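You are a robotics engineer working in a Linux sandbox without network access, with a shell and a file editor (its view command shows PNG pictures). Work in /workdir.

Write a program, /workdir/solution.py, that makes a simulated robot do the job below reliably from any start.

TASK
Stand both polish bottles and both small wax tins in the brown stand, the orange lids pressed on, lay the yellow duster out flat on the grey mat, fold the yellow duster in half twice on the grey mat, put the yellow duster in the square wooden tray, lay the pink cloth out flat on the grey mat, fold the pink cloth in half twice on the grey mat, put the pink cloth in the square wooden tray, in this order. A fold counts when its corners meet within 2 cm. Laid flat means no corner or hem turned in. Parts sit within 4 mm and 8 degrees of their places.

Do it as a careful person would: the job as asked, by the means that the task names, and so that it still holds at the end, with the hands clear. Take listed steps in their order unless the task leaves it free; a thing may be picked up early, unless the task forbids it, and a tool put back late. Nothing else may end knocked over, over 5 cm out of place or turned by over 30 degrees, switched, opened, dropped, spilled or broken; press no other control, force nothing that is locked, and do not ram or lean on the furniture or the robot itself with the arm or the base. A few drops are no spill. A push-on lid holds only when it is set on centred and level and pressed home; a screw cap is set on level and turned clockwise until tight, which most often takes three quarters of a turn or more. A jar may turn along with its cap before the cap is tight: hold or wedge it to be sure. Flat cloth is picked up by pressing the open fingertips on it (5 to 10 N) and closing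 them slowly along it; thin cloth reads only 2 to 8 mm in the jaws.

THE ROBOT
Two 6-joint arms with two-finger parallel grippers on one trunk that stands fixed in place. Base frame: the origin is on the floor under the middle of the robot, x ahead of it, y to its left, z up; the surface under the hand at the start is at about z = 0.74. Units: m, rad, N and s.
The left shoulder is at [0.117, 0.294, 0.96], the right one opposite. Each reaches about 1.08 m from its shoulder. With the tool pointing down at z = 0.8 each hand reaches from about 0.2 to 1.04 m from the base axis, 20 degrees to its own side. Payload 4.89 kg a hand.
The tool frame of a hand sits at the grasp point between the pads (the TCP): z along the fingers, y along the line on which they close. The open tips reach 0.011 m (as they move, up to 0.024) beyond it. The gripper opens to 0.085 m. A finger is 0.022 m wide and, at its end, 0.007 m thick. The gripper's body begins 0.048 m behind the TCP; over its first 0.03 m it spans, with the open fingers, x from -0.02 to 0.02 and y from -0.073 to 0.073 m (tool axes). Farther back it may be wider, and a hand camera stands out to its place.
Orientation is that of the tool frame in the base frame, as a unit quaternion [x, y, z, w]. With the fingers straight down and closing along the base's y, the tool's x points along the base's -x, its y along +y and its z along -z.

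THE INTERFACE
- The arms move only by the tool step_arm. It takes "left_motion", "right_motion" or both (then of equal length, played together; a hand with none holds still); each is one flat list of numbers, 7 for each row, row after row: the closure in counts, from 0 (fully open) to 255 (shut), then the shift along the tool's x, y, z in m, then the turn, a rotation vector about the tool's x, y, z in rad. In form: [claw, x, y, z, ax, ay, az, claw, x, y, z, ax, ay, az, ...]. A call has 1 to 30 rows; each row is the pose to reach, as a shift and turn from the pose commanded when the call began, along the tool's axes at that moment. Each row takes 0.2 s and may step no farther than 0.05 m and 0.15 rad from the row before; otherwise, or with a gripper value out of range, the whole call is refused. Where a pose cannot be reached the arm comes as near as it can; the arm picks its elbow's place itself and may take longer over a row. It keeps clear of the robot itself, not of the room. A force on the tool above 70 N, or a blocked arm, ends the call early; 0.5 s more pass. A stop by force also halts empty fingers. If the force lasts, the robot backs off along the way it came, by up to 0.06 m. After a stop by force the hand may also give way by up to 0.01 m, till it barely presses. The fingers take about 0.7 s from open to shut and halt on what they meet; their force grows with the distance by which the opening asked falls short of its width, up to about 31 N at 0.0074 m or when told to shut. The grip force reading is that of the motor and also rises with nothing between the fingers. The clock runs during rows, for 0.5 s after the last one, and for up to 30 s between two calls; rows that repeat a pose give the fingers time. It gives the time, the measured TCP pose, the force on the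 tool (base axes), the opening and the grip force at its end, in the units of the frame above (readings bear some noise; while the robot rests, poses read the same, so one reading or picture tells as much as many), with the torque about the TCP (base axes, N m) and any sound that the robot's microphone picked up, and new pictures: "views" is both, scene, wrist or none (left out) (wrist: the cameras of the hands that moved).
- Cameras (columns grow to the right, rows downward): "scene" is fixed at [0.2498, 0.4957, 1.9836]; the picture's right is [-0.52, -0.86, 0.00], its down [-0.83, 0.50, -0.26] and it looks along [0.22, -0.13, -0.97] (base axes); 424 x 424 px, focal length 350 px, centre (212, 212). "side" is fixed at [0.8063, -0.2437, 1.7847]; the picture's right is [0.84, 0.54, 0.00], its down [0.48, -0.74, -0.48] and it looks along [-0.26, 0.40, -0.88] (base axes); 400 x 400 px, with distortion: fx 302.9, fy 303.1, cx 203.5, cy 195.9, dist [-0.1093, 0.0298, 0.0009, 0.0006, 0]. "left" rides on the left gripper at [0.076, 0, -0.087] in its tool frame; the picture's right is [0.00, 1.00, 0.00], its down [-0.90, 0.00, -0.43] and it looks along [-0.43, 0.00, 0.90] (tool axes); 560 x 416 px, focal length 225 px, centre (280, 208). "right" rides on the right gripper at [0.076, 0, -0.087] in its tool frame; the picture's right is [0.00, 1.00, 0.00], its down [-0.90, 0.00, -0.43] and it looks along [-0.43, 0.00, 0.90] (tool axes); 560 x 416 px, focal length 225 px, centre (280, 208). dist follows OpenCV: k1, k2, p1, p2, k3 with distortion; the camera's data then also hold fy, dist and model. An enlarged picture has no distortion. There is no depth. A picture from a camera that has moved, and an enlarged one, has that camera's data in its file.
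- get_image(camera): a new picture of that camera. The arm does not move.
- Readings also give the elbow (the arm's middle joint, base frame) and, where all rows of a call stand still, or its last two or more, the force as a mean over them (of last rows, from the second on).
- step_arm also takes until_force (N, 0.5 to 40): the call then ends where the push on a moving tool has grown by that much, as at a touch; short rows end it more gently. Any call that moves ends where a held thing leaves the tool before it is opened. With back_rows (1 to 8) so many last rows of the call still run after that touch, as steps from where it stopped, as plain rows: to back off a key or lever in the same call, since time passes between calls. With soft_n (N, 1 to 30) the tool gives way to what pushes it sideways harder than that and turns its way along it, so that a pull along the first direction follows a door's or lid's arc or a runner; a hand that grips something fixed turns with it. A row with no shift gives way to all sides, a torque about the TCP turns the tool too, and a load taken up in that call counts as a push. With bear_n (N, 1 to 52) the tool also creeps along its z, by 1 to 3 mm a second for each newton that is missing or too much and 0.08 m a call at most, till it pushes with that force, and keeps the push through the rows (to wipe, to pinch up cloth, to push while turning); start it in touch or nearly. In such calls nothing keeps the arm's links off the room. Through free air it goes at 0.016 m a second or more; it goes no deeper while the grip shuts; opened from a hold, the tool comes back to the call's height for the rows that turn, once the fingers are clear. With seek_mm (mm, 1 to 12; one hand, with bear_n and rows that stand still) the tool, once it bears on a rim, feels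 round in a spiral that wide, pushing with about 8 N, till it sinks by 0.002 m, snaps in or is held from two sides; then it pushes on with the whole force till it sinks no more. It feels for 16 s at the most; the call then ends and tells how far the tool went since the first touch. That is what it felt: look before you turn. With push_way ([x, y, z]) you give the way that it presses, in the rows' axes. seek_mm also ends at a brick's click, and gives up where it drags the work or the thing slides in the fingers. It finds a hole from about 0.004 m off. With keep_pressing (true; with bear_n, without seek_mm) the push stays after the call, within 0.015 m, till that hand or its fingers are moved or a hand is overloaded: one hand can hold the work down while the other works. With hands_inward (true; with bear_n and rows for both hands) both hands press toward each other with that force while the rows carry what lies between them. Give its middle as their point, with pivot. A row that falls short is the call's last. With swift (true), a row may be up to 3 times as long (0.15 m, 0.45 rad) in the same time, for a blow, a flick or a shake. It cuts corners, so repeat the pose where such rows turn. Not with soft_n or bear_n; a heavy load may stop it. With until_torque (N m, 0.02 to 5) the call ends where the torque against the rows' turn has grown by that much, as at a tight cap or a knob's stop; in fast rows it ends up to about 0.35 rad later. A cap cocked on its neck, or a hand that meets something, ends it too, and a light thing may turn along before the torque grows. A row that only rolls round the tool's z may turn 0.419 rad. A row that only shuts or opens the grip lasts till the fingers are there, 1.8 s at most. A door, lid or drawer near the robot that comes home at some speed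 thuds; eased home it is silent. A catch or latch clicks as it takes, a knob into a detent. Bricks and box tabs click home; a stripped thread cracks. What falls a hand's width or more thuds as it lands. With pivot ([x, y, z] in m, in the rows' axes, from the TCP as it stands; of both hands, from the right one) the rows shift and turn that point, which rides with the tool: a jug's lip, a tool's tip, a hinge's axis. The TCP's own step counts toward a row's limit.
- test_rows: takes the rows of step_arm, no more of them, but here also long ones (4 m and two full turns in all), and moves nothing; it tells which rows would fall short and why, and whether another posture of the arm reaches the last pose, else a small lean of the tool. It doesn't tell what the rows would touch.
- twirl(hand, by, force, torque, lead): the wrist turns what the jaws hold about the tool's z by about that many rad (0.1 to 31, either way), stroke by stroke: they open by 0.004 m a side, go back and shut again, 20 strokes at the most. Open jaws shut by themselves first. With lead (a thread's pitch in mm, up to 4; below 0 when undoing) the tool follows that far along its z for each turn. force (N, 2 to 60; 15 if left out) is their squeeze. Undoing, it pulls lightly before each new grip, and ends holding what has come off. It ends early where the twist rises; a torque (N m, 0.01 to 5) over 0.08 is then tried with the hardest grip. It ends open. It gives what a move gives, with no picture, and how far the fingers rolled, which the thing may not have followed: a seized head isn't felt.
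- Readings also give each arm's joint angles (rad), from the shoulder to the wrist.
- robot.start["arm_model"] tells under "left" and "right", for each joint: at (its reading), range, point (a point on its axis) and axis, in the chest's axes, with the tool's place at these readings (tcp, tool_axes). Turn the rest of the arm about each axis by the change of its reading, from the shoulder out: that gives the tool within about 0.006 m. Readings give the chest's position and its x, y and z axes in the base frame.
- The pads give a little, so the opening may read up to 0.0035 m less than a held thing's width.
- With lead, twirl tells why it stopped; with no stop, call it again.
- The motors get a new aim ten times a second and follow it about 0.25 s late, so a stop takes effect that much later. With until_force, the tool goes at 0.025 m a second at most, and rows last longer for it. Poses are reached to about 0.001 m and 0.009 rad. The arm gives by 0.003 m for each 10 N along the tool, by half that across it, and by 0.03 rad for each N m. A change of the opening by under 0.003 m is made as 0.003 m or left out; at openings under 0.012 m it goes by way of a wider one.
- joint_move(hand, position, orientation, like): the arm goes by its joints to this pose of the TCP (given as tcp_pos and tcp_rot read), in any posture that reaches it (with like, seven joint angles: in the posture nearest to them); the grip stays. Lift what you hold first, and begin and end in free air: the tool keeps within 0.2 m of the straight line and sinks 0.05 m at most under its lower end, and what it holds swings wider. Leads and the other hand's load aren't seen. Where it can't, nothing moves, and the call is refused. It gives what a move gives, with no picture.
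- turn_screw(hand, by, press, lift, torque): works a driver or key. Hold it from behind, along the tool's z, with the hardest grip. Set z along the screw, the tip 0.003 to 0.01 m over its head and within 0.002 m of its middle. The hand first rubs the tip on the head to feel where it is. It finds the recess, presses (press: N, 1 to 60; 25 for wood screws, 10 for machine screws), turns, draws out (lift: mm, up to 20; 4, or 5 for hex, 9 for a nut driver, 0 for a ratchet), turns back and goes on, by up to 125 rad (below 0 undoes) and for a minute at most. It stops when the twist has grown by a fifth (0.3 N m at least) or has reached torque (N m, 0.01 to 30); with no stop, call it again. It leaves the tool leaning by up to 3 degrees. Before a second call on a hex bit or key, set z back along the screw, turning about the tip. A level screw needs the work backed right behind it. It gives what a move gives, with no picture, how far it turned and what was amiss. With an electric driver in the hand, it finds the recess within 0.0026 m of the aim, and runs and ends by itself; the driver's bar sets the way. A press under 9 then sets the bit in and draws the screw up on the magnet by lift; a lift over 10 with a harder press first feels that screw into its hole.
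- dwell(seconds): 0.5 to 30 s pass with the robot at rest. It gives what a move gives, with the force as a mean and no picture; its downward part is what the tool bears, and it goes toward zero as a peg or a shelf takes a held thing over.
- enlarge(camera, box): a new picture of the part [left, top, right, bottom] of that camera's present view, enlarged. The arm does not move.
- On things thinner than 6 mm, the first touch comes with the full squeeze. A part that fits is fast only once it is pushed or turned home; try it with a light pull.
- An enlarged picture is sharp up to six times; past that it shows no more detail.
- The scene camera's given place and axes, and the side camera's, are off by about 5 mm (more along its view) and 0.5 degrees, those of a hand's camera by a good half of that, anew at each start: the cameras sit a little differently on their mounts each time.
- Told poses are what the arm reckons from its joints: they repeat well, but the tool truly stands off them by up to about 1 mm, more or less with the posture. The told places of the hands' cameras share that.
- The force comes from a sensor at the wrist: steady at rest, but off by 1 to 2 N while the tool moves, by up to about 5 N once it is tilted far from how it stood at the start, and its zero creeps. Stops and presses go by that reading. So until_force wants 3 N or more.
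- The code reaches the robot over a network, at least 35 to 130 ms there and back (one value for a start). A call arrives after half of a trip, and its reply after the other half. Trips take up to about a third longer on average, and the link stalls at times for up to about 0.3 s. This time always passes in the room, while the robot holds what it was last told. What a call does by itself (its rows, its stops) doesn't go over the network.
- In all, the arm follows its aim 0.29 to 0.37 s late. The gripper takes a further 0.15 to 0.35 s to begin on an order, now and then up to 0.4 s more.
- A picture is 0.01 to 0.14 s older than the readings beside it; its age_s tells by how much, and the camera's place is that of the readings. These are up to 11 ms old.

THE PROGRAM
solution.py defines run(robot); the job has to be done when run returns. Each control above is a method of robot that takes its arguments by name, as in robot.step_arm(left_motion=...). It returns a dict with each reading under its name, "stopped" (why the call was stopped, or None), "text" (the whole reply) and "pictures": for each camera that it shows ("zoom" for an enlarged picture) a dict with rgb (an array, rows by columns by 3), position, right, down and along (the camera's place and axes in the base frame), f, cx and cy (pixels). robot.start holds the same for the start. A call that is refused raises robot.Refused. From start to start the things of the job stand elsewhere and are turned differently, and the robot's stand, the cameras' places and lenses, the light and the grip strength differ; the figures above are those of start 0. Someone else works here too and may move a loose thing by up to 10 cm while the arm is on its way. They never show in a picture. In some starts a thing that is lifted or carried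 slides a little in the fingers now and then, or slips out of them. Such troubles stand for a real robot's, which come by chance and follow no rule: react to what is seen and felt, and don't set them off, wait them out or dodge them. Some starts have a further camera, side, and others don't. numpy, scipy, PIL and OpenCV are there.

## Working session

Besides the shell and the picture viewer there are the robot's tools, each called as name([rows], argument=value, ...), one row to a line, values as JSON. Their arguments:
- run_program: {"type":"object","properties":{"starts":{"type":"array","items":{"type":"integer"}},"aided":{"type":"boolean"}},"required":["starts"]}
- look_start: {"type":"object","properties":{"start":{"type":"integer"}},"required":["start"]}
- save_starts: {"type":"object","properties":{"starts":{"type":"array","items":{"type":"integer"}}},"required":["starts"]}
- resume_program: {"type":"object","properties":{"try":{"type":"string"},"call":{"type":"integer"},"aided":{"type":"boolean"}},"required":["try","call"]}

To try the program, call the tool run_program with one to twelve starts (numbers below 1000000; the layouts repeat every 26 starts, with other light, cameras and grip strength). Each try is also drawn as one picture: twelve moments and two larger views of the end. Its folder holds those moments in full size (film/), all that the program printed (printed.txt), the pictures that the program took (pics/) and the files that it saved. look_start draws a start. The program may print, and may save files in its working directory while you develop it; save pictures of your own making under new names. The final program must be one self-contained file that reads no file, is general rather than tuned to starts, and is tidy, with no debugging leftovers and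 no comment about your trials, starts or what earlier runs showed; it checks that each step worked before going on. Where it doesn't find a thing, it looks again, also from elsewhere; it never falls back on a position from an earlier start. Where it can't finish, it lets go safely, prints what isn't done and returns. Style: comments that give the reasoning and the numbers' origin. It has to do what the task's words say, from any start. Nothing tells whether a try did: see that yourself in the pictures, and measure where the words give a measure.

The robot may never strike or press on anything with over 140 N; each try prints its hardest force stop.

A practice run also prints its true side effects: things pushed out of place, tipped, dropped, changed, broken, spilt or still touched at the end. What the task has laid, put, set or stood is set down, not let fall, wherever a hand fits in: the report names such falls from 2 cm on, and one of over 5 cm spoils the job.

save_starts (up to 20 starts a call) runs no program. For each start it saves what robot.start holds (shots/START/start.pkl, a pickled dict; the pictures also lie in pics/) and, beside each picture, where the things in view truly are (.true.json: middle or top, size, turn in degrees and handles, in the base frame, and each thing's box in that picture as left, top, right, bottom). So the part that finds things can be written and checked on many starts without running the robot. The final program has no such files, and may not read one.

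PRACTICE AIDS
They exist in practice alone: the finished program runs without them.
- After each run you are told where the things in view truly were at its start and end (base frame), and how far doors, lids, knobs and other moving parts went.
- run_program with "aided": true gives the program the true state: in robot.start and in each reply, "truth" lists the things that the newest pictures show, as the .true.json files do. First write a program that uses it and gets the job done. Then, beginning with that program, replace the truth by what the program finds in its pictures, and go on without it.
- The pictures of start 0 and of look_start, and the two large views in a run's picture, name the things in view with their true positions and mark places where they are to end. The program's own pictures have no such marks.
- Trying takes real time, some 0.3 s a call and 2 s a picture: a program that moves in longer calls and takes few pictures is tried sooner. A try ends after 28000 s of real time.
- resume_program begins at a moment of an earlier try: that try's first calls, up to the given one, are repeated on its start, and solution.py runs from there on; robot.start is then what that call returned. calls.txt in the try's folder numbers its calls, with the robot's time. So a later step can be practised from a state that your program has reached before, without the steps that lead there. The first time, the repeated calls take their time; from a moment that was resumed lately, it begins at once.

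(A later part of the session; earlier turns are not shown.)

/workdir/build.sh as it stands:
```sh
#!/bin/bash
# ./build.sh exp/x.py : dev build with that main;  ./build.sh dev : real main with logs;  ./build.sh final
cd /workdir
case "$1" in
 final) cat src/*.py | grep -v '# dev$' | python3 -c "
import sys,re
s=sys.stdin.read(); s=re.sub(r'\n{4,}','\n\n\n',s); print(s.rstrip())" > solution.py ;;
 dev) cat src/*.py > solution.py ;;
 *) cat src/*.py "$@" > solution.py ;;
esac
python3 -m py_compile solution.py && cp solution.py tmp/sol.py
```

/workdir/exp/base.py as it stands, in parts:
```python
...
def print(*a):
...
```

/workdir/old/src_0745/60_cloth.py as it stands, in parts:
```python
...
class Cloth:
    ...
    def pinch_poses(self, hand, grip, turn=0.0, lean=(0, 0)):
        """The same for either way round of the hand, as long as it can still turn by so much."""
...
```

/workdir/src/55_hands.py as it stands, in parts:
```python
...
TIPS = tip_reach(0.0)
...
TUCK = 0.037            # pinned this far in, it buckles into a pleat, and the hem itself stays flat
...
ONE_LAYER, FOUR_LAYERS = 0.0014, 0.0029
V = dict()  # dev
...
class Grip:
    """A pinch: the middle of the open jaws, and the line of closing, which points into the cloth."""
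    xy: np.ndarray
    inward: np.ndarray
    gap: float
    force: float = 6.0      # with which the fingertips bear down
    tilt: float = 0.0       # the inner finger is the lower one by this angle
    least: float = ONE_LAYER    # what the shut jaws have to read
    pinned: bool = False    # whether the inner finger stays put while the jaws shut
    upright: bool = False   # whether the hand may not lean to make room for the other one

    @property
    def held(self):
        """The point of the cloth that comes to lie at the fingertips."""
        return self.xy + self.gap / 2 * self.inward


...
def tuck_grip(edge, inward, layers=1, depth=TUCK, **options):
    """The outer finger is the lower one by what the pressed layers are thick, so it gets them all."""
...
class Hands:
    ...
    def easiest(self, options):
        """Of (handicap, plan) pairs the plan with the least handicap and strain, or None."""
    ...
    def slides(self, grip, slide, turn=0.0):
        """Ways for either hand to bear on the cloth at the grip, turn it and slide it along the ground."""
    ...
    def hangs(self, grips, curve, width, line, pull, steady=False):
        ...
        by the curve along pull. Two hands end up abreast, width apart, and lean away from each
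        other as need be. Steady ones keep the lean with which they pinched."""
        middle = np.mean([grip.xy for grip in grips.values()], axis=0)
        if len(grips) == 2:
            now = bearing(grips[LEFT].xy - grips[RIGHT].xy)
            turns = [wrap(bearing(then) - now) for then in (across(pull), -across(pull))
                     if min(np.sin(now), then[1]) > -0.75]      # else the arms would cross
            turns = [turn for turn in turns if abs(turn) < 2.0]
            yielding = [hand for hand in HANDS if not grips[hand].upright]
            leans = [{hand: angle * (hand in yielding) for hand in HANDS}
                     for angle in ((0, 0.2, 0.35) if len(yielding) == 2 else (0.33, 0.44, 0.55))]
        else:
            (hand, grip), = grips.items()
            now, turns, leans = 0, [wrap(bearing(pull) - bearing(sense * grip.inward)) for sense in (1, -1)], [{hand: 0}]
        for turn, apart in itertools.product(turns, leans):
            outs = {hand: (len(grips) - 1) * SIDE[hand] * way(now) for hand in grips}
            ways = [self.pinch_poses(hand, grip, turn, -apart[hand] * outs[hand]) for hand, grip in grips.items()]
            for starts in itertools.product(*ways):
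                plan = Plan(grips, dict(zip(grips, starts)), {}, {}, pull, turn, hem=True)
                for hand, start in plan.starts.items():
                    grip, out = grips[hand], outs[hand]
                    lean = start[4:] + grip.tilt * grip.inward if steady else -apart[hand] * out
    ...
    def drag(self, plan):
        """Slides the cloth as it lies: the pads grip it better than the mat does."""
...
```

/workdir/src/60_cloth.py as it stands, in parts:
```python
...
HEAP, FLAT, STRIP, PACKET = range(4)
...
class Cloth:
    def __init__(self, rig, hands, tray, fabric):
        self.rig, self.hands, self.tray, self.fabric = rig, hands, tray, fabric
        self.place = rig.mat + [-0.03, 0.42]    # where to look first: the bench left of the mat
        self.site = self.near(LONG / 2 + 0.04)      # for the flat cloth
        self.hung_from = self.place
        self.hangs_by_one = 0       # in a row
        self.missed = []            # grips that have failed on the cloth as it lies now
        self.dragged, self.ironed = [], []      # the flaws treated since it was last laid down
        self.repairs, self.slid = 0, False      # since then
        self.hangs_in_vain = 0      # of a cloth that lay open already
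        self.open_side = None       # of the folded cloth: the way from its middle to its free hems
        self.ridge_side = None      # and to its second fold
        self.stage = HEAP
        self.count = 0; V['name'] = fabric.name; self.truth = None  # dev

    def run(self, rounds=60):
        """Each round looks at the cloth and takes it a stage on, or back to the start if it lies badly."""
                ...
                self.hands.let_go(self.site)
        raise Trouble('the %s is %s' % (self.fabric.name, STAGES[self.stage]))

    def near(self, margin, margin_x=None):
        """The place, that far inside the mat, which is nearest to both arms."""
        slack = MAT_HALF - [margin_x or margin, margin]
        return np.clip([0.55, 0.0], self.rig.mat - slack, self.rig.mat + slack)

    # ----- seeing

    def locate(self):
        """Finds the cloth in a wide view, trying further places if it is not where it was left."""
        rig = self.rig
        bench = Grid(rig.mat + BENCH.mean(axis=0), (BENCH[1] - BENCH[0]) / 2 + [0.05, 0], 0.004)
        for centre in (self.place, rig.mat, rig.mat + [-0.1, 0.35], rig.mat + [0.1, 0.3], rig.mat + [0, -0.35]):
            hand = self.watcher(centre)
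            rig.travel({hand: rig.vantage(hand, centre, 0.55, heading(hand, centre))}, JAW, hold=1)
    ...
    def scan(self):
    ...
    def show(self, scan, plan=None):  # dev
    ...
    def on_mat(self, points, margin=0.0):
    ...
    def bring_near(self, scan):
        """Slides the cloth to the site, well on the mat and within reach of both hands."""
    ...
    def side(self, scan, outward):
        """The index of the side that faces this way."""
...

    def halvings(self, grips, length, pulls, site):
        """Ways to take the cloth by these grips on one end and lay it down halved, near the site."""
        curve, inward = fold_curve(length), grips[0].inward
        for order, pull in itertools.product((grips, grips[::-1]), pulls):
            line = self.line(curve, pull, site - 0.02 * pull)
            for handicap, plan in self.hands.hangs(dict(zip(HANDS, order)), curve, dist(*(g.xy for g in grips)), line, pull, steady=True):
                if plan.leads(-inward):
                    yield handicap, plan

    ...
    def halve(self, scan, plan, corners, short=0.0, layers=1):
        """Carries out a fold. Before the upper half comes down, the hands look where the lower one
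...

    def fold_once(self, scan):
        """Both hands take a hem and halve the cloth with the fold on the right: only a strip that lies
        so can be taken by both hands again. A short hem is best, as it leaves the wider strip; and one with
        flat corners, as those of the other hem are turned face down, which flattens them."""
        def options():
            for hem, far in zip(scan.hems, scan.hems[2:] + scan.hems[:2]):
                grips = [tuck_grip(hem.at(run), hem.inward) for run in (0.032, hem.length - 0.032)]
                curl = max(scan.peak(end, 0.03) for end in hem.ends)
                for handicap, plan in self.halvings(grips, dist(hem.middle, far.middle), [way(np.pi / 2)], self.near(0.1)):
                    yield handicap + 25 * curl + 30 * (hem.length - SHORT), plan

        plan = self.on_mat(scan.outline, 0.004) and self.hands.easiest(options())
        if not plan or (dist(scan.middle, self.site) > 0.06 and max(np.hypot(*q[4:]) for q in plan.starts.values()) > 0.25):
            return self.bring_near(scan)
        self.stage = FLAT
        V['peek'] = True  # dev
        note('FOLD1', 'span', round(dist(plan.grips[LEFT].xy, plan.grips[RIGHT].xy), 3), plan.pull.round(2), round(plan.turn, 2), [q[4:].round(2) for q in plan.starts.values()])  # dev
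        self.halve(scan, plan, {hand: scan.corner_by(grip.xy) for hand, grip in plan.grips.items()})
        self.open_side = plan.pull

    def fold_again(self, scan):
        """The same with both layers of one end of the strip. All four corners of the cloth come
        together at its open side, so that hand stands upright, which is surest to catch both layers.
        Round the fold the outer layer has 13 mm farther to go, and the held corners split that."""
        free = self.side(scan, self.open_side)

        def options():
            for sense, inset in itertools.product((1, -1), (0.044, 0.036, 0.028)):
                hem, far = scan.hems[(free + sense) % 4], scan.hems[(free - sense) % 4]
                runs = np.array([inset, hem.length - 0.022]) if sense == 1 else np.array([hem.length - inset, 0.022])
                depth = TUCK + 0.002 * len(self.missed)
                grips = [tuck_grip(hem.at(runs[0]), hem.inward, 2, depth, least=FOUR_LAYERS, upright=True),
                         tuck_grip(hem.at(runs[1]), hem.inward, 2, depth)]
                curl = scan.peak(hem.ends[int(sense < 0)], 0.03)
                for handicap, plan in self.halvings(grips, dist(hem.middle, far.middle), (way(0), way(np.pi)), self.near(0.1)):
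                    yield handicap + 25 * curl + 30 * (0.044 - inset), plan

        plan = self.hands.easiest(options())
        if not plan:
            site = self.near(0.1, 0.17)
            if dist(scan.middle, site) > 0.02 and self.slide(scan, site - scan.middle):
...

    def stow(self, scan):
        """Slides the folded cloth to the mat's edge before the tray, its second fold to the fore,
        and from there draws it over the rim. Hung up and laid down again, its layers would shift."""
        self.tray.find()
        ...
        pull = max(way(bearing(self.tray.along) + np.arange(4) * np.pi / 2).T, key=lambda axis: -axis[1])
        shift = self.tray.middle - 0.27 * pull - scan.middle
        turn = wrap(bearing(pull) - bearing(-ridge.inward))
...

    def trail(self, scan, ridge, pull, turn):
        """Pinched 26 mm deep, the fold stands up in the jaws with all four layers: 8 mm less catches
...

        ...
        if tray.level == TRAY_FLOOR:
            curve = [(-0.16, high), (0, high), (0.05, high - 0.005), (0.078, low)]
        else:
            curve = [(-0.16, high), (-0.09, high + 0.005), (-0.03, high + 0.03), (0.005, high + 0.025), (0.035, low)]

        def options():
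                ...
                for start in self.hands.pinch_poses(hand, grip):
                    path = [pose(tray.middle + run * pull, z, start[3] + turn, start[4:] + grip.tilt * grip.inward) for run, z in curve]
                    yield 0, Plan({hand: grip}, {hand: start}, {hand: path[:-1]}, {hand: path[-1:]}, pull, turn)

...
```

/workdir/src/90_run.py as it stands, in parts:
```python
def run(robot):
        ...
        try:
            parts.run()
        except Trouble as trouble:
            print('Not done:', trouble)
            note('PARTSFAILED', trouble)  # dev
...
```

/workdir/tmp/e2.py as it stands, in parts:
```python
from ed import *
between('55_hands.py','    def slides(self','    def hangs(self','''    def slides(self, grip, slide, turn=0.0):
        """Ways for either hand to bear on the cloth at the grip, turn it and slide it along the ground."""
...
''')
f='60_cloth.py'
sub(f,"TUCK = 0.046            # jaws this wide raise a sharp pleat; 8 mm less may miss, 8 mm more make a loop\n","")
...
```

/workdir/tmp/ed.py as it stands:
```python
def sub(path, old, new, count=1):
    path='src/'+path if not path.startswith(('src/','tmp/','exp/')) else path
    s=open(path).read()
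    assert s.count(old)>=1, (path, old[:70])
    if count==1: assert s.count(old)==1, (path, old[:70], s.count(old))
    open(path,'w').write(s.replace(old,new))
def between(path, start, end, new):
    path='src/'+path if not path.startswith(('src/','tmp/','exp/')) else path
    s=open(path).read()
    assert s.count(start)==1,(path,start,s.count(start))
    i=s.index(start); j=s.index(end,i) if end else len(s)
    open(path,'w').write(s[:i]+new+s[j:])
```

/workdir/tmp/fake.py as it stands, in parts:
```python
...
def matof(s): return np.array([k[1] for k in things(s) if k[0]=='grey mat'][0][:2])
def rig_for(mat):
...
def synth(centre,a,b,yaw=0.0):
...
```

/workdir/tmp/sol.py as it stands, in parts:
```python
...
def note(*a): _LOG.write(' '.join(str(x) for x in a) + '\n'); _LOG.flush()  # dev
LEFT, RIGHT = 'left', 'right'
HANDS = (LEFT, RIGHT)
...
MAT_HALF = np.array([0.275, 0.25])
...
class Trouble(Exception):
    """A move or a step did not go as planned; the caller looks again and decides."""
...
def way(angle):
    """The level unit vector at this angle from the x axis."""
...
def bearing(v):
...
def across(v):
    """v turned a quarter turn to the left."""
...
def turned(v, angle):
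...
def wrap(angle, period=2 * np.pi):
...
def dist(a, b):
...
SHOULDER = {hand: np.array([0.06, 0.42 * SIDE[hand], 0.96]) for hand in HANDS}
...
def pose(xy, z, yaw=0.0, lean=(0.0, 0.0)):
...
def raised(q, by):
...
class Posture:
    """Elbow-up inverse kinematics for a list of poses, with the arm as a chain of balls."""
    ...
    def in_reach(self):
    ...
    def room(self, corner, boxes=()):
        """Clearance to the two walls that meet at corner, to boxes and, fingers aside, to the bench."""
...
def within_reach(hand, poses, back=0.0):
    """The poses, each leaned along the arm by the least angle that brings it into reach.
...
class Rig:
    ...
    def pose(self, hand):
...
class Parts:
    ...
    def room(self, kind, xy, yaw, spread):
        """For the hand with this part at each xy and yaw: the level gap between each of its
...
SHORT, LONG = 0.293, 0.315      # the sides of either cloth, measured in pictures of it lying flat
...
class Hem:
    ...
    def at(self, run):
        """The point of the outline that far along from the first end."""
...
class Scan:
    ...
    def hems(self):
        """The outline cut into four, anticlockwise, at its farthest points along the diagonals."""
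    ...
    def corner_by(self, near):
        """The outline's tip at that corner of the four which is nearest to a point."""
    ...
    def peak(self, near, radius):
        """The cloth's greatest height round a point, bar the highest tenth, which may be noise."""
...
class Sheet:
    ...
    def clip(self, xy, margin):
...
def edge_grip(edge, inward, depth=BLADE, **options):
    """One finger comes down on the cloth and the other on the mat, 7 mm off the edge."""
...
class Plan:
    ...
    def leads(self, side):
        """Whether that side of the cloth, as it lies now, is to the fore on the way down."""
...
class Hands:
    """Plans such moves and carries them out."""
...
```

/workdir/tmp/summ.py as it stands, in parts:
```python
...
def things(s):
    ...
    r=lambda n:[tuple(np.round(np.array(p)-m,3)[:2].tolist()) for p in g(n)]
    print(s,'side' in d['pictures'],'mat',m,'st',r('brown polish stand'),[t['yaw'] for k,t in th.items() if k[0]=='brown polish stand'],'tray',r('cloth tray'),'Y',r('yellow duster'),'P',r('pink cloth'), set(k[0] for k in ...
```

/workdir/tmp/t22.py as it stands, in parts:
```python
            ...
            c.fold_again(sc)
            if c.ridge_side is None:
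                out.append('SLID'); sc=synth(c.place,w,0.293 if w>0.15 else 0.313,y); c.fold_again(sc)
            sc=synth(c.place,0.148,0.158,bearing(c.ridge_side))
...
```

```bash
cd /workdir; cat > tmp/e3.py <<'EOF'
from ed import *
f='60_cloth.py'
between(f,'    def near(self','    # ----- seeing','''    def near(self, wish, margin):
        """The place, that far inside the mat, which is nearest to the one wished for."""
        return np.clip(wish, self.rig.mat - MAT_HALF + margin, self.rig.mat + MAT_HALF - margin)

''')
sub(f,"        self.site = self.near(LONG / 2 + 0.04)      # for the flat cloth\n",
'''        # Places for the flat, the halved and the quartered cloth that both arms reach with ease.
        self.site = self.near((0.55, 0), LONG / 2 + 0.04)
        self.strip_site = self.near((0.61, 0), (0.175, 0.11))
        self.packet_site = self.near((0.56, 0), 0.11)
''')
between(f,'    def fold_once(self','    def stow(self','''    def fold_once(self, scan):
        """Both hands take a hem. A short one is best, as it leaves the wider strip; and one with flat
        corners, as those of the other hem are turned face down, which flattens them."""
        def options():
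            for hem, far in zip(scan.hems, scan.hems[2:] + scan.hems[:2]):
                grips = [tuck_grip(hem.at(run), hem.inward) for run in (0.032, hem.length - 0.032)]
                curl = max(scan.peak(end, 0.03) for end in hem.ends)
                for handicap, plan in self.halvings(grips, dist(hem.middle, far.middle), range(4), self.strip_site):
                    yield handicap + 40 * curl + 30 * (hem.length - SHORT) + 0.3 * (plan.pull[1] < 0.5), plan

        plan = self.on_mat(scan.outline, 0.004) and self.hands.easiest(options())
        if not plan or (dist(scan.middle, self.site) > 0.06 and max(np.hypot(*q[4:]) for q in plan.starts.values()) > 0.25):
            return self.bring_near(scan)
        self.stage = FLAT
        V['peek'] = True  # dev
        note('FOLD1', 'span', round(dist(plan.grips[LEFT].xy, plan.grips[RIGHT].xy), 3), plan.pull.round(2), round(plan.turn, 2), [q[4:].round(2) for q in plan.starts.values()])  # dev
        self.halve(scan, plan, {hand: scan.corner_by(grip.xy) for hand, grip in plan.grips.items()})
        self.open_side = plan.pull

    def fold_again(self, scan):
        """The same with both layers of one end of the strip. All four corners of the cloth come
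        together at its open side, so that hand stands upright, which is surest to catch both layers.
        Round the fold the outer layer has 13 mm farther to go, and the held corners split that.

        The hands are only 10 cm apart. There is room for that if the strip lies lengthwise and its
        fold is on the right.
        """
        free = self.side(scan, self.open_side)

        def options():
            for sense, inset in itertools.product((1, -1), (0.044, 0.036, 0.028)):
                hem, far = scan.hems[(free + sense) % 4], scan.hems[(free - sense) % 4]
                runs = np.array([inset, hem.length - 0.022]) if sense == 1 else np.array([hem.length - inset, 0.022])
                depth = TUCK + 0.002 * len(self.missed)
                grips = [tuck_grip(hem.at(runs[0]), hem.inward, 2, depth, least=FOUR_LAYERS, upright=True),
                         tuck_grip(hem.at(runs[1]), hem.inward, 2, depth)]
                curl = scan.peak(hem.ends[int(sense < 0)], 0.03)
                for handicap, plan in self.halvings(grips, dist(hem.middle, far.middle), (0, 2), self.packet_site):
                    lean = max(np.hypot(*plan.starts[hand][4:]) for hand in HANDS if plan.grips[hand].upright)
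                    if lean < 0.25:
                        yield handicap + 25 * curl + 20 * (0.044 - inset) + 4 * lean, plan

        plan = self.hands.easiest(options())
        if not plan:
            turn = wrap(np.pi / 2 - bearing(-scan.hems[free].inward))
            if abs(turn) < 0.1 and dist(scan.middle, self.strip_site) < 0.02:
                raise Trouble('no second fold is within reach')
            return self.place_anew(scan, self.strip_site, turn)
        note('FOLD2', 'span', round(dist(plan.grips[LEFT].xy, plan.grips[RIGHT].xy), 3), plan.pull.round(2), round(plan.turn, 2), [q[4:].round(2) for q in plan.starts.values()])  # dev
        self.halve(scan, plan, {hand: scan.corner_by(grip.xy) for hand, grip in plan.grips.items() if grip.upright}, 0.005, 2)
        self.ridge_side, self.open_side = -plan.pull, plan.pull

    def place_anew(self, scan, goal, turn):
        """Turns and slides the folded cloth under two fingertips; its layers cling and go as one."""
        plan = self.hands.easiest(option for k in range(8) for option in self.hands.slides(
            Grip(scan.middle, way(k * np.pi / 8), 0.07, 5), goal - scan.middle, turn))
        if not plan:
            raise Trouble('the folded %s is out of reach' % self.fabric.name)
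        note('SHIFT', list(plan.starts), (goal - scan.middle).round(3), round(turn, 2), [within_reach(h, p, TIPS)[[0, -1], 4:].round(2).tolist() for h, p in plan.down.items()])  # dev
        self.show(scan, plan)  # dev
        self.hands.drag(plan)
        self.place = goal
        self.open_side, self.ridge_side = turned(self.open_side, turn), turned(self.ridge_side, turn)

''')
sub(f,"        self.ridge_side = None      # and to its second fold","        self.ridge_side = np.zeros(2)   # and to its second fold")
sub(f,'''        for order, pull in itertools.product((grips, grips[::-1]), pulls):
            line''','''        for order, k in itertools.product((grips, grips[::-1]), quarters):
            pull = way(k * np.pi / 2)
            line''')
sub(f,"def halvings(self, grips, length, pulls, site):","def halvings(self, grips, length, quarters, site):")
sub(f,'''lay it down halved, near the site."""''','''lay it down halved, near the site.
        The ways to face in the end are given in quarter turns from straight ahead."""''')
between(f,"        shift = self.tray.middle - 0.27","    def trail(self",'''        # At the end of the arms' reach the cloth keeps to the tray's near side.
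        stretch = min(dist(SHOULDER[hand][:2], self.tray.middle - 0.2 * pull) for hand in HANDS) - 0.9
        lane = self.tray.middle - np.clip(stretch, 0, 0.018) * across(pull)
        start = self.tray.middle - 0.27 * pull - np.clip(stretch, 0, 0.04) * across(pull)
        turn = wrap(bearing(pull) - bearing(-ridge.inward))
        if abs(turn) < 0.12 and np.all(np.abs(turned(start - scan.middle, -bearing(pull))) < (0.05, 0.015)):
            self.trail(scan, ridge, lane, pull, turn)
        else:
            self.place_anew(scan, start, turn)

''')
sub(f,"def trail(self, scan, ridge, pull, turn):","def trail(self, scan, ridge, lane, pull, turn):")
sub(f,"pose(tray.middle + run * pull, z, start[3] + turn","pose(lane + run * pull, z, start[3] + turn")
sub(f,"curve = [(-0.16, high), (0, high),","curve = [(-0.14, high), (0, high),")
sub(f,"curve = [(-0.16, high), (-0.09,","curve = [(-0.14, high), (-0.09,")
f='55_hands.py'
between(f,"            yielding = [hand","        else:\n            (hand, grip), = grips.items()",'''            uneven = any(grip.upright for grip in grips.values())
            leans = [{hand: pair[0 if grips[hand].upright else 1] for hand in HANDS}
                     for pair in (((0, 0.44), (0.1, 0.46), (0.12, 0.56)) if uneven else ((0, 0), (0.2, 0.2), (0.35, 0.35)))]
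''')
sub(f,"upright: bool = False   # whether the hand may not lean to make room for the other one","upright: bool = False   # whether it is for the other hand to lean out of the way")
sub('../tmp/t22.py' if 0 else 'tmp/t22.py',"if c.ridge_side is None:","if not c.ridge_side.any():")
sub('tmp/t22.py',"out.append('SLID'); sc=synth(c.place,w,0.293 if w>0.15 else 0.313,y)","sc=synth(c.place,w,0.293 if w>0.15 else 0.313,bearing(c.open_side))")
EOF
PYTHONPATH=tmp python3 tmp/e3.py; ./build.sh dev; export PYTHONPATH=$PYTHONPATH:tmp; python3 tmp/t22.py 0 1 2 3 4 5 6 7 8 10 11 18 19 20 23 | sed 's/span//g; s/travel[0-9.]* | //g' | cut -c1-400
```

```text
== 0 [0.605 0.405]
   FOLD10.227[-0.-1.]-0.05[([-0.2,0.01]),([0.2,0.03])] | [0.01-0.12] | FOLD20.098[-1.0.]0.0[([0.04,-0.46]),([0.04,0.1])] | True[-0.04-0.14] | SHIFT['left'][0.257-0.011]-1.64[[[0.0,0.0],[0.0,0.0]]] | STOW['left']0.0[([-0.07,0.01,0.08])][[[0.0,0.0]]] 1.1s
   FOLD10.227[-0.-1.]-1.62[([-0.02,-0.]),([-0.03,0.11])] | [0.01-0.12] | FOLD20.098[-1.0.]0.0[([0.04,-0.46]),([0.04,0.1])] | True[-0.04-0.14] | SHIFT['left'][0.22-0.011]-1.5[[[0.0,0.0],[0.0,0.0]]] | STOW['left']0.0[([0.07,-0.01,0.08])][[[0.02,-0.01]]] 1.2s
== 1 [0.755 0.205]
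   FOLD10.227[-0.-1.]-0.05[([-0.,0.02]),([-0.,0.02])] | [-0.1-0.12] | FOLD20.098[-1.0.]0.0[([0.04,-0.46]),([0.04,0.1])] | True[-0.13-0.14] | SHIFT['left'][0.313-0.008]-1.64[[[0.0,0.0],[0.15,-0.04]]] | STOW['right']0.0[([-0.07,0.23,0.06])][[[0.22,-0.02]]] 1.3s
   FOLD10.227[0.1.]-1.62[([0.02,0.]),([0.02,0.])] | [-0.1-0.08] | FOLD20.098[-1.0.]0.0[([0.04,-0.1]),([0.04,0.46])] | True[-0.13-0.14] | SHIFT['left'][0.275-0.013]-1.5[[[0.0,0.0],[0.04,-0.01]]] | STOW['right']0.0[([0.07,0.1,0.09])][[[0.11,0.01]]] 1.3s
== 2 [0.555 0.505]
   FOLD10.249[0.1.]-1.62[([0.02,0.]),([0.02,0.])] | [0.05-0.09] | SHIFT['left'][0.-0.047]-0.0[[[0.0,0.0],[0.0,0.0]]] | TROUBLEnosecondfoldiswithinreach 1.7s
   FOLD10.247[-0.-1.]-0.05[([-0.,0.02]),([-0.,0.02])] | [0.05-0.12] | FOLD20.096[-1.0.]0.0[([0.04,-0.46]),([0.04,0.1])] | True[0.01-0.14] | SHIFT['left'][0.174-0.011]-1.5[[[0.0,0.0],[0.0,0.0]]] | STOW['left']0.0[([0.07,-0.01,0.08])][[[0.0,0.0]]] 1.5s
== 3 [0.605 0.355]
   FOLD10.227[-0.-1.]-0.05[([-0.2,0.01]),([0.2,0.03])] | [0.01-0.12] | FOLD20.1[-1.0.]0.0[([0.04,-0.46]),([0.04,0.1])] | True[-0.04-0.14] | SHIFT['left'][0.257-0.011]-1.64[[[0.0,0.0],[0.0,0.0]]] | STOW['left']0.0[([-0.07,0.01,0.08])][[[0.09,-0.05]]] 1.3s
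   FOLD10.247[0.1.]-0.05[([0.,-0.02]),([0.22,-0.01])] | [0.01-0.09] | FOLD20.096[-1.0.]0.0[([0.04,-0.1]),([0.04,0.46])] | True[-0.04-0.14] | SHIFT['left'][0.224-0.011]-1.5[[[0.0,0.0],[0.0,0.0]]] | STOW['left']0.0[([0.07,-0.01,0.08])][[[0.11,-0.06]]] 1.5s
== 4 [0.855 0.005]
   FOLD10.227[0.1.]-0.05[([-0.09,-0.02]),([0.2,-0.01])] | [-0.1-0.01] | FOLD20.1[-1.0.]0.0[([0.04,-0.1]),([0.04,0.46])] | True[-0.13-0.] | SHIFT['right'][0.313-0.143]-1.64[[[0.0,0.0],[0.46,0.07]]] | TROUBLEthewaytothetrayisoutofreach 1.4s
   FOLD10.227[-1.0.]-0.05[([0.02,0.]),([0.02,0.])] | [-0.1-0.01] | SHIFT['right'][-0.0020.]-1.57[[[0.0,0.0],[0.0,0.0]]] | FOLD20.098[-1.0.]0.0[([0.04,-0.1]),([0.04,0.46])] | True[-0.13-0.] | SHIFT['right'][0.275-0.148]-1.5[[[0.0,0.0],[0.28,0.04]]] | STOW['right']0.0[([0.07,0.21,0.09])][[[0.32,-0.01]]] 1.9s
== 5 [0.655 0.405]
   FOLD10.227[-0.-1.]-0.05[([-0.2,0.01]),([0.2,0.03])] | [-0.05-0.12] | FOLD20.098[-1.0.]0.0[([0.04,-0.46]),([0.04,0.1])] | True[-0.09-0.14] | SHIFT['left'][0.307-0.011]-1.64[[[0.0,0.0],[0.0,0.0]]] | STOW['left']0.0[([-0.07,0.01,0.08])][[[0.13,-0.06]]] 1.3s
   FOLD10.227[-0.-1.]-1.62[([-0.02,-0.]),([-0.03,0.22])] | [-0.05-0.12] | FOLD20.098[-1.0.]0.0[([0.04,-0.46]),([0.04,0.1])] | True[-0.09-0.14] | SHIFT['left'][0.27-0.011]-1.5[[[0.0,0.0],[0.0,0.0]]] | STOW['left']0.0[([0.07,-0.01,0.08])][[[0.16,-0.07]]] 1.3s
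== 6 [0.705 0.405]
   FOLD10.227[-0.-1.]-0.05[([-0.2,0.01]),([0.2,0.03])] | [-0.09-0.12] | FOLD20.098[-1.0.]0.0[([0.04,-0.46]),([0.04,0.1])] | True[-0.13-0.14] | SHIFT['left'][0.353-0.011]-1.64[[[0.0,0.0],[0.0,0.0]]] | STOW['left']0.0[([-0.07,0.01,0.08])][[[0.29,-0.13]]] 1.2s
   FOLD10.227[-1.0.]-0.05[([0.02,0.]),([0.02,0.])] | [-0.09-0.14] | SHIFT['left'][-0.0020.]-1.57[[[0.0,0.0],[0.0,0.0]]] | FOLD20.1[-1.0.]0.0[([0.04,-0.1]),([0.04,0.46])] | True[-0.13-0.14] | SHIFT['left'][0.315-0.011]-1.5[[[0.0,0.0],[0.0,0.0]]] | STOW['left']0.0[([0.07,-0.01,0.08])][[[0.33,-0.14]]] 1.7s
== 7 [0.655 0.005]
   FOLD10.227[0.1.]-0.05[([0.,-0.02]),([0.,-0.02])] | [-0.05-0.01] | FOLD20.098[-1.0.]0.0[([0.04,-0.1]),([0.04,0.46])] | True[-0.09-0.] | SHIFT['right'][0.307-0.146]-1.64[[[0.0,0.0],[0.0,0.0]]] | STOW['right']0.0[([-0.07,0.01,0.08])][[[0.0,0.0]]] 1.3s
   FOLD10.227[-1.0.]-0.05[([0.02,0.]),([0.02,0.])] | [-0.04-0.01] | FOLD20.108[-1.0.]-1.57[([0.12,0.04]),([-0.56,0.04])] | travel-0.0013 | True[-0.09-0.] | SHIFT['right'][0.27-0.146]-1.5[[[0.0,0.0],[0.0,0.0]]] | STOW['right']0.0[([0.07,-0.01,0.08])][[[0.0,0.0]]] 2.1s
== 8 [0.655 0.455]
   FOLD10.227[-0.-1.]-0.05[([-0.2,0.01]),([0.2,0.03])] | [-0.05-0.12] | FOLD20.098[-1.0.]0.0[([0.04,-0.46]),([0.04,0.1])] | True[-0.09-0.14] | SHIFT['left'][0.307-0.011]-1.64[[[0.0,0.0],[0.0,0.0]]] | STOW['left']0.0[([-0.07,0.01,0.08])][[[0.04,-0.01]]] 1.3s
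   FOLD10.247[-0.-1.]-0.05[([-0.,0.02]),([-0.,0.02])] | [-0.05-0.12] | FOLD20.096[-1.0.]0.0[([0.04,-0.46]),([0.04,0.1])] | True[-0.09-0.14] | SHIFT['left'][0.274-0.011]-1.5[[[0.0,0.0],[0.0,0.0]]] | STOW['left']0.0[([0.07,-0.01,0.08])][[[0.07,-0.03]]] 1.4s
== 10 [0.555 0.455]
   FOLD10.227[-0.-1.]-0.05[([-0.2,0.01]),([0.2,0.03])] | [0.05-0.12] | FOLD20.098[-1.0.]0.0[([0.04,-0.46]),([0.04,0.1])] | True[0.01-0.14] | SHIFT['left'][0.207-0.011]-1.64[[[0.0,0.0],[0.0,0.0]]] | STOW['left']0.0[([-0.07,0.01,0.08])][[[0.0,0.0]]] 1.3s
   FOLD10.227[0.1.]-1.62[([0.03,-0.11]),([0.02,0.])] | [0.05-0.08] | SHIFT['left'][0.-0.057]0.0[[[0.0,0.0],[0.0,0.0]]] | TROUBLEnosecondfoldiswithinreach 1.8s
== 11 [0.555 0.405]
   FOLD10.227[-0.-1.]-0.05[([-0.2,0.01]),([0.2,0.03])] | [0.05-0.12] | FOLD20.098[-1.0.]0.0[([0.04,-0.46]),([0.04,0.1])] | True[0.01-0.14] | SHIFT['left'][0.207-0.011]-1.64[[[0.0,0.0],[0.0,0.0]]] | STOW['left']0.0[([-0.07,0.01,0.08])][[[0.0,0.0]]] 1.3s
   FOLD10.227[-0.-1.]-1.62[([-0.02,-0.]),([-0.03,0.11])] | [0.05-0.12] | FOLD20.098[-1.0.]0.0[([0.04,-0.46]),([0.04,0.1])] | True[0.01-0.14] | SHIFT['left'][0.17-0.011]-1.5[[[0.0,0.0],[0.0,0.0]]] | STOW['left']0.0[([0.07,-0.01,0.08])][[[0.0,0.0]]] 1.3s
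== 18 [0.705 0.355]
   FOLD10.227[-0.-1.]-0.05[([-0.2,0.01]),([0.2,0.03])] | [-0.09-0.12] | FOLD20.106[-1.0.]0.0[([0.04,-0.46]),([0.04,0.1])] | True[-0.13-0.14] | SHIFT['left'][0.348-0.01]-1.64[[[0.0,0.0],[0.0,0.0]]] | STOW['left']0.0[([-0.07,0.01,0.08])][[[0.38,-0.19]]] 1.3s
   FOLD10.227[-1.0.]-0.05[([0.02,0.]),([0.02,0.])] | [-0.09-0.14] | FOLD20.108[-1.0.]1.57[([-0.56,-0.04]),([0.12,-0.04])] | True[-0.13-0.14] | SHIFT['left'][0.315-0.011]-1.5[[[0.0,0.0],[0.0,0.0]]] | STOW['left']0.0[([0.07,-0.01,0.08])][[[0.43,-0.21]]] 1.6s
== 19 [0.505 0.355]
   FOLD10.227[-0.-1.]-0.05[([-0.2,0.01]),([0.2,0.03])] | [0.1-0.12] | FOLD20.1[-1.0.]0.0[([0.04,-0.46]),([0.04,0.1])] | True[0.06-0.14] | SHIFT['right'][0.157-0.011]-1.64[[[0.0,0.0],[0.02,0.01]]] | STOW['left']0.0[([-0.07,0.01,0.08])][[[0.0,0.0]]] 1.2s
   FOLD10.247[-0.-1.]-0.05[([-0.,0.02]),([-0.,0.02])] | [0.1-0.12] | FOLD20.096[-1.0.]0.0[([0.04,-0.46]),([0.04,0.1])] | True[0.06-0.14] | SHIFT['right'][0.124-0.011]-1.5[[[0.0,0.0],[0.0,0.0]]] | STOW['left']0.0[([0.07,-0.01,0.08])][[[0.0,0.0]]] 1.2s
== 20 [0.605 0.455]
   FOLD10.227[-0.-1.]-0.05[([-0.2,0.01]),([0.2,0.03])] | [0.01-0.12] | FOLD20.098[-1.0.]0.0[([0.04,-0.46]),([0.04,0.1])] | True[-0.04-0.14] | SHIFT['left'][0.257-0.011]-1.64[[[0.0,0.0],[0.0,0.0]]] | STOW['left']0.0[([-0.07,0.01,0.08])][[[0.0,0.0]]] 1.3s
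   FOLD10.227[0.1.]-1.62[([0.03,-0.11]),([0.02,0.])] | [0.01-0.08] | FOLD20.098[-1.0.]0.0[([0.04,-0.1]),([0.04,0.46])] | True[-0.04-0.14] | SHIFT['left'][0.22-0.011]-1.5[[[0.0,0.0],[0.0,0.0]]] | STOW['left']0.0[([0.07,-0.01,0.08])][[[0.0,0.0]]] 1.3s
== 23 [0.705 0.055]
   FOLD10.227[0.1.]-0.05[([0.,-0.02]),([0.,-0.02])] | [-0.09-0.06] | FOLD20.098[-1.0.]0.0[([0.04,-0.1]),([0.04,0.46])] | True[-0.13-0.06] | SHIFT['right'][0.353-0.096]-1.64[[[0.0,0.0],[0.06,0.01]]] | STOW['right']0.0[([-0.07,0.01,0.08])][[[0.0,0.0]]] 1.3s
   FOLD10.227[0.1.]1.52[([-0.02,-0.]),([-0.02,-0.])] | [-0.09-0.06] | FOLD20.1[-1.0.]0.0[([0.04,-0.1]),([0.04,0.46])] | True[-0.13-0.06] | SHIFT['right'][0.315-0.096]-1.5[[[0.0,0.0],[0.0,0.0]]] | STOW['right']0.0[([0.07,-0.01,0.08])][[[0.0,0.0]]] 1.3s
```

```bash
cd /workdir; cat > tmp/e3.py <<'EOF'
from ed import *
f='60_cloth.py'
sub(f,"self.near((0.61, 0), (0.175, 0.11))","self.near((0.63, 0), (0.17, 0.11))")
sub(f,"self.near((0.56, 0), 0.11)","self.near((0.58, 0), 0.11)")
sub(f,"0.3 * (plan.pull[1] < 0.5), plan","0.3 * abs(plan.pull[0]), plan")
sub(f,'''There is room for that if the strip lies lengthwise and its
        fold is on the right.''','''There is room for that if they are abreast, with the strip
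        lying lengthwise.''')
sub(f,'''            turn = wrap(np.pi / 2 - bearing(-scan.hems[free].inward))
            if abs(turn) < 0.1 and dist(scan.middle, self.strip_site) < 0.02:
                raise Trouble('no second fold is within reach')
''','''            turn = wrap(np.pi / 2 - bearing(-scan.hems[free].inward), np.pi)
            if abs(turn) < 0.1 and dist(scan.middle, self.strip_site) < 0.02:
                turn -= np.copysign(np.pi, turn)
''')
EOF
PYTHONPATH=tmp python3 tmp/e3.py; ./build.sh dev; export PYTHONPATH=$PYTHONPATH:tmp; python3 tmp/t22.py 2 10 25 16| sed 's/span//g; s/travel[0-9.]* | //g' | cut -c1-300
cat > tmp/t61.py <<'EOF'
from fake import *
for s in (4,13,15,1,18,6):
    T=things(s); print(s,matof(s),[ (k[1],k[2:]) for k in T if k[0]=='square wooden tray'])
mat=matof(4); rig=rig_for(mat); rig.boxes.pop('tray'); h=Hands(rig)
g=edge_grip(mat+[0.179,-0.22],way(1.5),0.026,tilt=-0.08)
for q in h.pinch_poses(RIGHT,g):
    print(q)
    for p in (raised(q,0.11),raised(q,.05),q):
        A=Posture(RIGHT,within_reach(RIGHT,p,TIPS)); print(A.in_reach(),A.room(rig.corner),A.room(np.array([9,9]),rig.boxes.values()))
    for y in (-0.28,-0.42,-0.5):
        p=pose(mat+[0.185,y],0.765,q[3],q[4:]);A=Posture(RIGHT,within_reach(RIGHT,p,TIPS)); print(y,A.in_reach(),A.room(rig.corner),A.room(np.array([9,9]),rig.boxes.values()))
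EOF
python3 tmp/t61.py
```

```text
== 2 [0.555 0.505]
   NUDGE[0.0.] | PAIR1.14True0.26[1.0.]plain0.39 | TROUBLEnofold1 1.5s
   FOLD10.247[-0.-1.]-0.05[([-0.,0.02]),([-0.,0.02])] | [0.07-0.12] | FOLD20.096[-1.0.]0.0[([0.04,-0.46]),([0.04,0.1])] | True[0.03-0.14] | SHIFT['left'][0.154-0.011]-1.5[[[0.0,0.0],[0.0,0.0]]] | STOW['left']0.0[([0.07,-0.01,0.08])][[[0.0,0.0]]] 1.3s
== 10 [0.555 0.455]
   FOLD10.227[-0.-1.]-0.05[([-0.2,0.01]),([0.2,0.03])] | [0.07-0.12] | FOLD20.098[-1.0.]0.0[([0.04,-0.46]),([0.04,0.1])] | True[0.03-0.14] | SHIFT['left'][0.187-0.011]-1.64[[[0.0,0.0],[0.0,0.0]]] | STOW['left']0.0[([-0.07,0.01,0.08])][[[0.0,0.0]]] 1.0s
   FOLD10.227[-0.-1.]-1.62[([-0.02,-0.]),([-0.04,0.33])] | [0.07-0.12] | FOLD20.098[-1.0.]0.0[([0.04,-0.46]),([0.04,0.1])] | True[0.03-0.14] | SHIFT['left'][0.15-0.011]-1.5[[[0.0,0.0],[0.0,0.0]]] | STOW['left']0.0[([0.07,-0.01,0.08])][[[0.0,0.0]]] 1.2s
== 25 [0.555 0.505]
   NUDGE[0.0.] | PAIR1.09True0.26[1.0.]plain0.39 | TROUBLEnofold1 1.7s
   FOLD10.247[-0.-1.]-0.05[([-0.,0.02]),([-0.,0.02])] | [0.07-0.12] | FOLD20.096[-1.0.]0.0[([0.04,-0.46]),([0.04,0.1])] | True[0.03-0.14] | SHIFT['left'][0.154-0.011]-1.5[[[0.0,0.0],[0.0,0.0]]] | STOW['left']0.0[([0.07,-0.01,0.08])][[[0.0,0.0]]] 1.3s
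== 16 [0.555 0.455]
   FOLD10.227[-0.-1.]-0.05[([-0.2,0.01]),([0.2,0.03])] | [0.07-0.12] | FOLD20.098[-1.0.]0.0[([0.04,-0.46]),([0.04,0.1])] | True[0.03-0.14] | SHIFT['left'][0.187-0.011]-1.64[[[0.0,0.0],[0.0,0.0]]] | STOW['left']0.0[([-0.07,0.01,0.08])][[[0.0,0.0]]] 1.1s
   FOLD10.227[-0.-1.]-1.62[([-0.02,-0.]),([-0.04,0.33])] | [0.07-0.12] | FOLD20.098[-1.0.]0.0[([0.04,-0.46]),([0.04,0.1])] | True[0.03-0.14] | SHIFT['left'][0.15-0.011]-1.5[[[0.0,0.0],[0.0,0.0]]] | STOW['left']0.0[([0.07,-0.01,0.08])][[[0.0,0.0]]] 1.1s
4 [0.855 0.005] []
13 [0.855 0.005] []
15 [0.855 0.005] []
1 [0.755 0.205] []
18 [0.705 0.355] [((0.886, -0.06, 0.757), ())]
6 [0.705 0.405] []
[ 1.0347 -0.2055  0.742  -0.0708  0.4446  0.0487]
[ True] [0.1349] [0.1071]
[ True] [0.1016] [0.0567]
[ True] [0.0516] [0.029]
-0.28 [ True] [0.0746] [0.0098]
-0.42 [ True] [0.0746] [-0.0042]
-0.5 [ True] [0.0746] [-0.0042]
```

```bash
cd /workdir; cat > tmp/e3.py <<'EOF'
from ed import *
f='60_cloth.py'
sub(f,"start[3] + turn, start[4:] + grip.tilt * grip.inward) for run, z in curve]","start[3] + turn) for run, z in curve]")
sub(f,"self.near((0.63, 0), (0.17, 0.11))","self.near((0.62, 0), (0.17, 0.11))")
sub(f,'''        for order, k in itertools.product((grips, grips[::-1]), quarters):
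            pull = way(k * np.pi / 2)
            line = self.line(curve, pull, site - 0.02 * pull)
''','''        for order, k, nearer in itertools.product((grips, grips[::-1]), quarters, (0, 0.06)):
            pull = way(k * np.pi / 2)
            line = self.line(curve, pull, site - 0.02 * pull - [nearer, 0])
''')
sub(f,'''                if plan.leads(-inward):
                    yield handicap, plan''','''                if plan.leads(-inward):
                    yield handicap + 5 * nearer, plan''')
EOF
PYTHONPATH=tmp python3 tmp/e3.py; ./build.sh dev; export PYTHONPATH=$PYTHONPATH:tmp; python3 tmp/t22.py $(seq 0 25) | sed 's/span//g; s/travel[0-9.]* | //g' > tmp/o.txt; grep -c STOW tmp/o.txt; grep -B2 TROUBLE tmp/o.txt | cut -c1-300; grep -o "[0-9.]*s$" tmp/o.txt | sort -n | tail -2; grep -c "SHIFT.*FOLD2" tmp/o.txt
```

```text
50
3.1s
3.2s
7
```

```bash
cd /workdir; grep -v STOW tmp/o.txt | grep -B1 "^   " | cut -c1-420; cat tmp/go.sh; sed -n 1,60p src/40_parts.py | head -80
```

```text
== 2 [0.555 0.505]
   FOLD10.227[-1.0.]-1.62[([0.2,0.03]),([0.35,0.04])] | [0.01-0.14] | SHIFT['left'][0.0580.]-1.57[[[0.0,0.0],[0.0,0.0]]] | SHIFT['left'][0.0.]3.14[[[0.0,0.0],[0.0,0.0]]] | True[0.06-0.14] | SHIFT['left'][0.154-0.011]3.07[[[0.0,0.0],[0.0,0.0]]] | SHIFT['left'][0.0.]3.07[[[0.0,0.0],[0.0,0.0]]] 2.8s
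--
== 25 [0.555 0.505]
   FOLD10.227[-1.0.]-1.62[([0.2,0.03]),([0.35,0.04])] | [0.01-0.14] | SHIFT['left'][0.0580.]-1.57[[[0.0,0.0],[0.0,0.0]]] | SHIFT['left'][0.0.]3.14[[[0.0,0.0],[0.0,0.0]]] | True[0.06-0.14] | SHIFT['left'][0.154-0.011]3.07[[[0.0,0.0],[0.0,0.0]]] | SHIFT['left'][0.0.]3.07[[[0.0,0.0],[0.0,0.0]]] 3.1s
#!/bin/bash
# go.sh exp/x.py "dict(...)"
cd /workdir; (cat $1; echo "P = $2") > tmp/x.py; python3 tmp/mkd.py ${3:-024_start29} tmp/x.py


# ---------------------------------------------------------------------------------------------
# Bottles, tins and lids. They stand on the right of the bench, so this is the right hand's work.
# ---------------------------------------------------------------------------------------------
@dataclass(frozen=True)
class Kind:
    """A round thing, with its measures as taken from pictures."""
    name: str
    width: float
    height: float
    disc: float     # radius of its top face
    edge: tuple     # weights of log R, G, B that are higher on that face than round it
    hold: float     # the fingertips grip this far above its foot

    def colour(self, red, blue, light):
        """Its top face by log colour ratios; the limits lie midway to the other colours in view."""
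        if self is BOTTLE:
            return (red > 0.55) & (blue > -0.3 * red)
        if self is TIN:
            return (red > -0.05) & (red < 0.31) & (blue < -0.3) & (light > -0.2)
        return (red > 0.33) & (blue < -0.3 * red) & (light > -0.5)


BOTTLE = Kind('bottle', 0.034, 0.087, 0.0095, (0, -1, 0), 0.033)
TIN = Kind('tin', 0.047, 0.036, 0.0232, (0.5, 0.5, 0), 0.022)
LID = Kind('lid', 0.051, 0.0135, 0.0253, (1, 0, 0), 0.003)

STAND_HALF = np.array([0.126, 0.033])
STAND_Z = TABLE_Z + 0.030
HOLES = ((BOTTLE, -0.0996), (BOTTLE, -0.0416), (TIN, 0.022), (TIN, 0.091))    # along the stand
HOLE_PLAY = 0.001       # a hole's radius exceeds its part's by this much
# The height of a part's foot once it is in place, as felt on setting it down.
SEAT = {BOTTLE: TABLE_Z + 0.014, TIN: TABLE_Z + 0.014, LID: TABLE_Z + 0.040}
JOBS = [(kind, hole) for hole, (kind, _) in enumerate(HOLES)] + [(LID, 2), (LID, 3)]


def find_discs(view, grey, kind, z, grid):
    """Middles of round patches of the kind's colour and size on the level z, best first."""
    patch = grid.draw(view, kind.colour(*view.chroma(grey)) * view.free(), z)
    n = int((kind.disc + 0.012) / grid.cell)
    radius = grid.cell * np.hypot(*np.mgrid[-n:n + 1, -n:n + 1])
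    inside, ring = radius < kind.disc - 0.002, (radius > kind.disc + 0.004) & (radius < n * grid.cell)
    score = cv2.filter2D(patch, -1, inside / inside.sum() - ring / ring.sum())
    found = []
    while True:
        _, best, _, cell = cv2.minMaxLoc(score)
        if best < 0.6:
            return found
        found.append(grid.xy(cell))
        cv2.circle(score, cell, n, 0, -1)


def fit_rim(view, centre, z, radius, edge, search=0.004):
    """The middle of a round edge near centre, half of which at least has to show."""
    image = cv2.GaussianBlur(np.log(view.rgb.astype(np.float32) + 10) @ np.float32(edge), (0, 0), 1.0)
    rays = way(np.linspace(0, 2 * np.pi, 72, endpoint=False)).T
    for reach in (search, 0.002):
        radii = radius + np.arange(-reach, reach, 0.0001)
        points = centre + rays[:, None] * radii[:, None]
```

```bash
cd /workdir; cat > tmp/e3.py <<'EOF'
from ed import *
f='60_cloth.py'
sub(f,'''            turn = wrap(np.pi / 2 - bearing(-scan.hems[free].inward), np.pi)
''','''            # Far to the left, only the left arm can lean out of the way: the fold goes to that side.
            turn = wrap(np.pi / 2 - bearing(scan.hems[free].inward), 2 * np.pi if self.strip_site[1] > 0.3 else np.pi)
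''')
f='90_run.py'
sub(f,'''        try:
            parts.run()
''','''        try:
            if V.get('noparts'): rig.boxes['parts'] = (np.r_[rig.mat + [-0.32, -0.6], 0], np.r_[rig.mat + [-0.04, -0.275], 0.83]); parts.stand = rig.mat + [-0.015, -0.411]; raise Trouble('skipped')  # dev
            parts.run()
''')
EOF
PYTHONPATH=tmp python3 tmp/e3.py; cat > dev.sh <<'EOF'
#!/bin/bash
# ./dev.sh "noparts=1, limit=1800"
cd /workdir; echo "V.update($1)" > tmp/v.py; ./build.sh tmp/v.py
EOF
chmod +x dev.sh; ./dev.sh "noparts=1, limit=1700"; grep -n "along = None\|self.along" src/40_parts.py | head -5; export PYTHONPATH=$PYTHONPATH:tmp;  python3 tmp/t22.py 2 | cut -c1-300
```

```text
88:        self.stand, self.along = self.area + [0.14, 0], None
122:        return self.stand + HOLES[index][1] * self.along
126:        return bool(np.all(np.abs([d @ self.along, d @ across(self.along)]) < STAND_HALF + 0.01))
135:            self.stand, self.along = find_stand(view, self.grey, centre) or (self.stand, None)
136:            if self.along is not None and dist(self.stand, centre) < 0.025:
== 2 [0.555 0.505]
   FOLD1span0.227[-1.0.]-1.62[([0.2,0.03]),([0.35,0.04])] | [0.01-0.14] | SHIFT['left'][0.0580.]1.57[[[0.0,0.0],[0.0,0.0]]] | FOLD2span0.098[-1.0.]0.0[([0.04,-0.46]),([0.04,0.1])] | True[0.03-0.14] | SHIFT['left'][0.187-0.011]-1.64[[[0.0,0.0],[0.0,0.0]]] | STOW['left']0.0[([-0.07,0.01,0.08])][[[0.0,
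   FOLD1span0.247[-0.-1.]-0.05[([-0.,0.02]),([-0.,0.02])] | [0.06-0.12] | FOLD2span0.096[-1.0.]0.0[([0.04,-0.46]),([0.04,0.1])] | travel0.0282 | True[0.03-0.14] | SHIFT['left'][0.154-0.011]-1.5[[[0.0,0.0],[0.0,0.0]]] | STOW['left']0.0[([0.07,-0.01,0.08])][[[0.0,0.0]]] 2.0s
```

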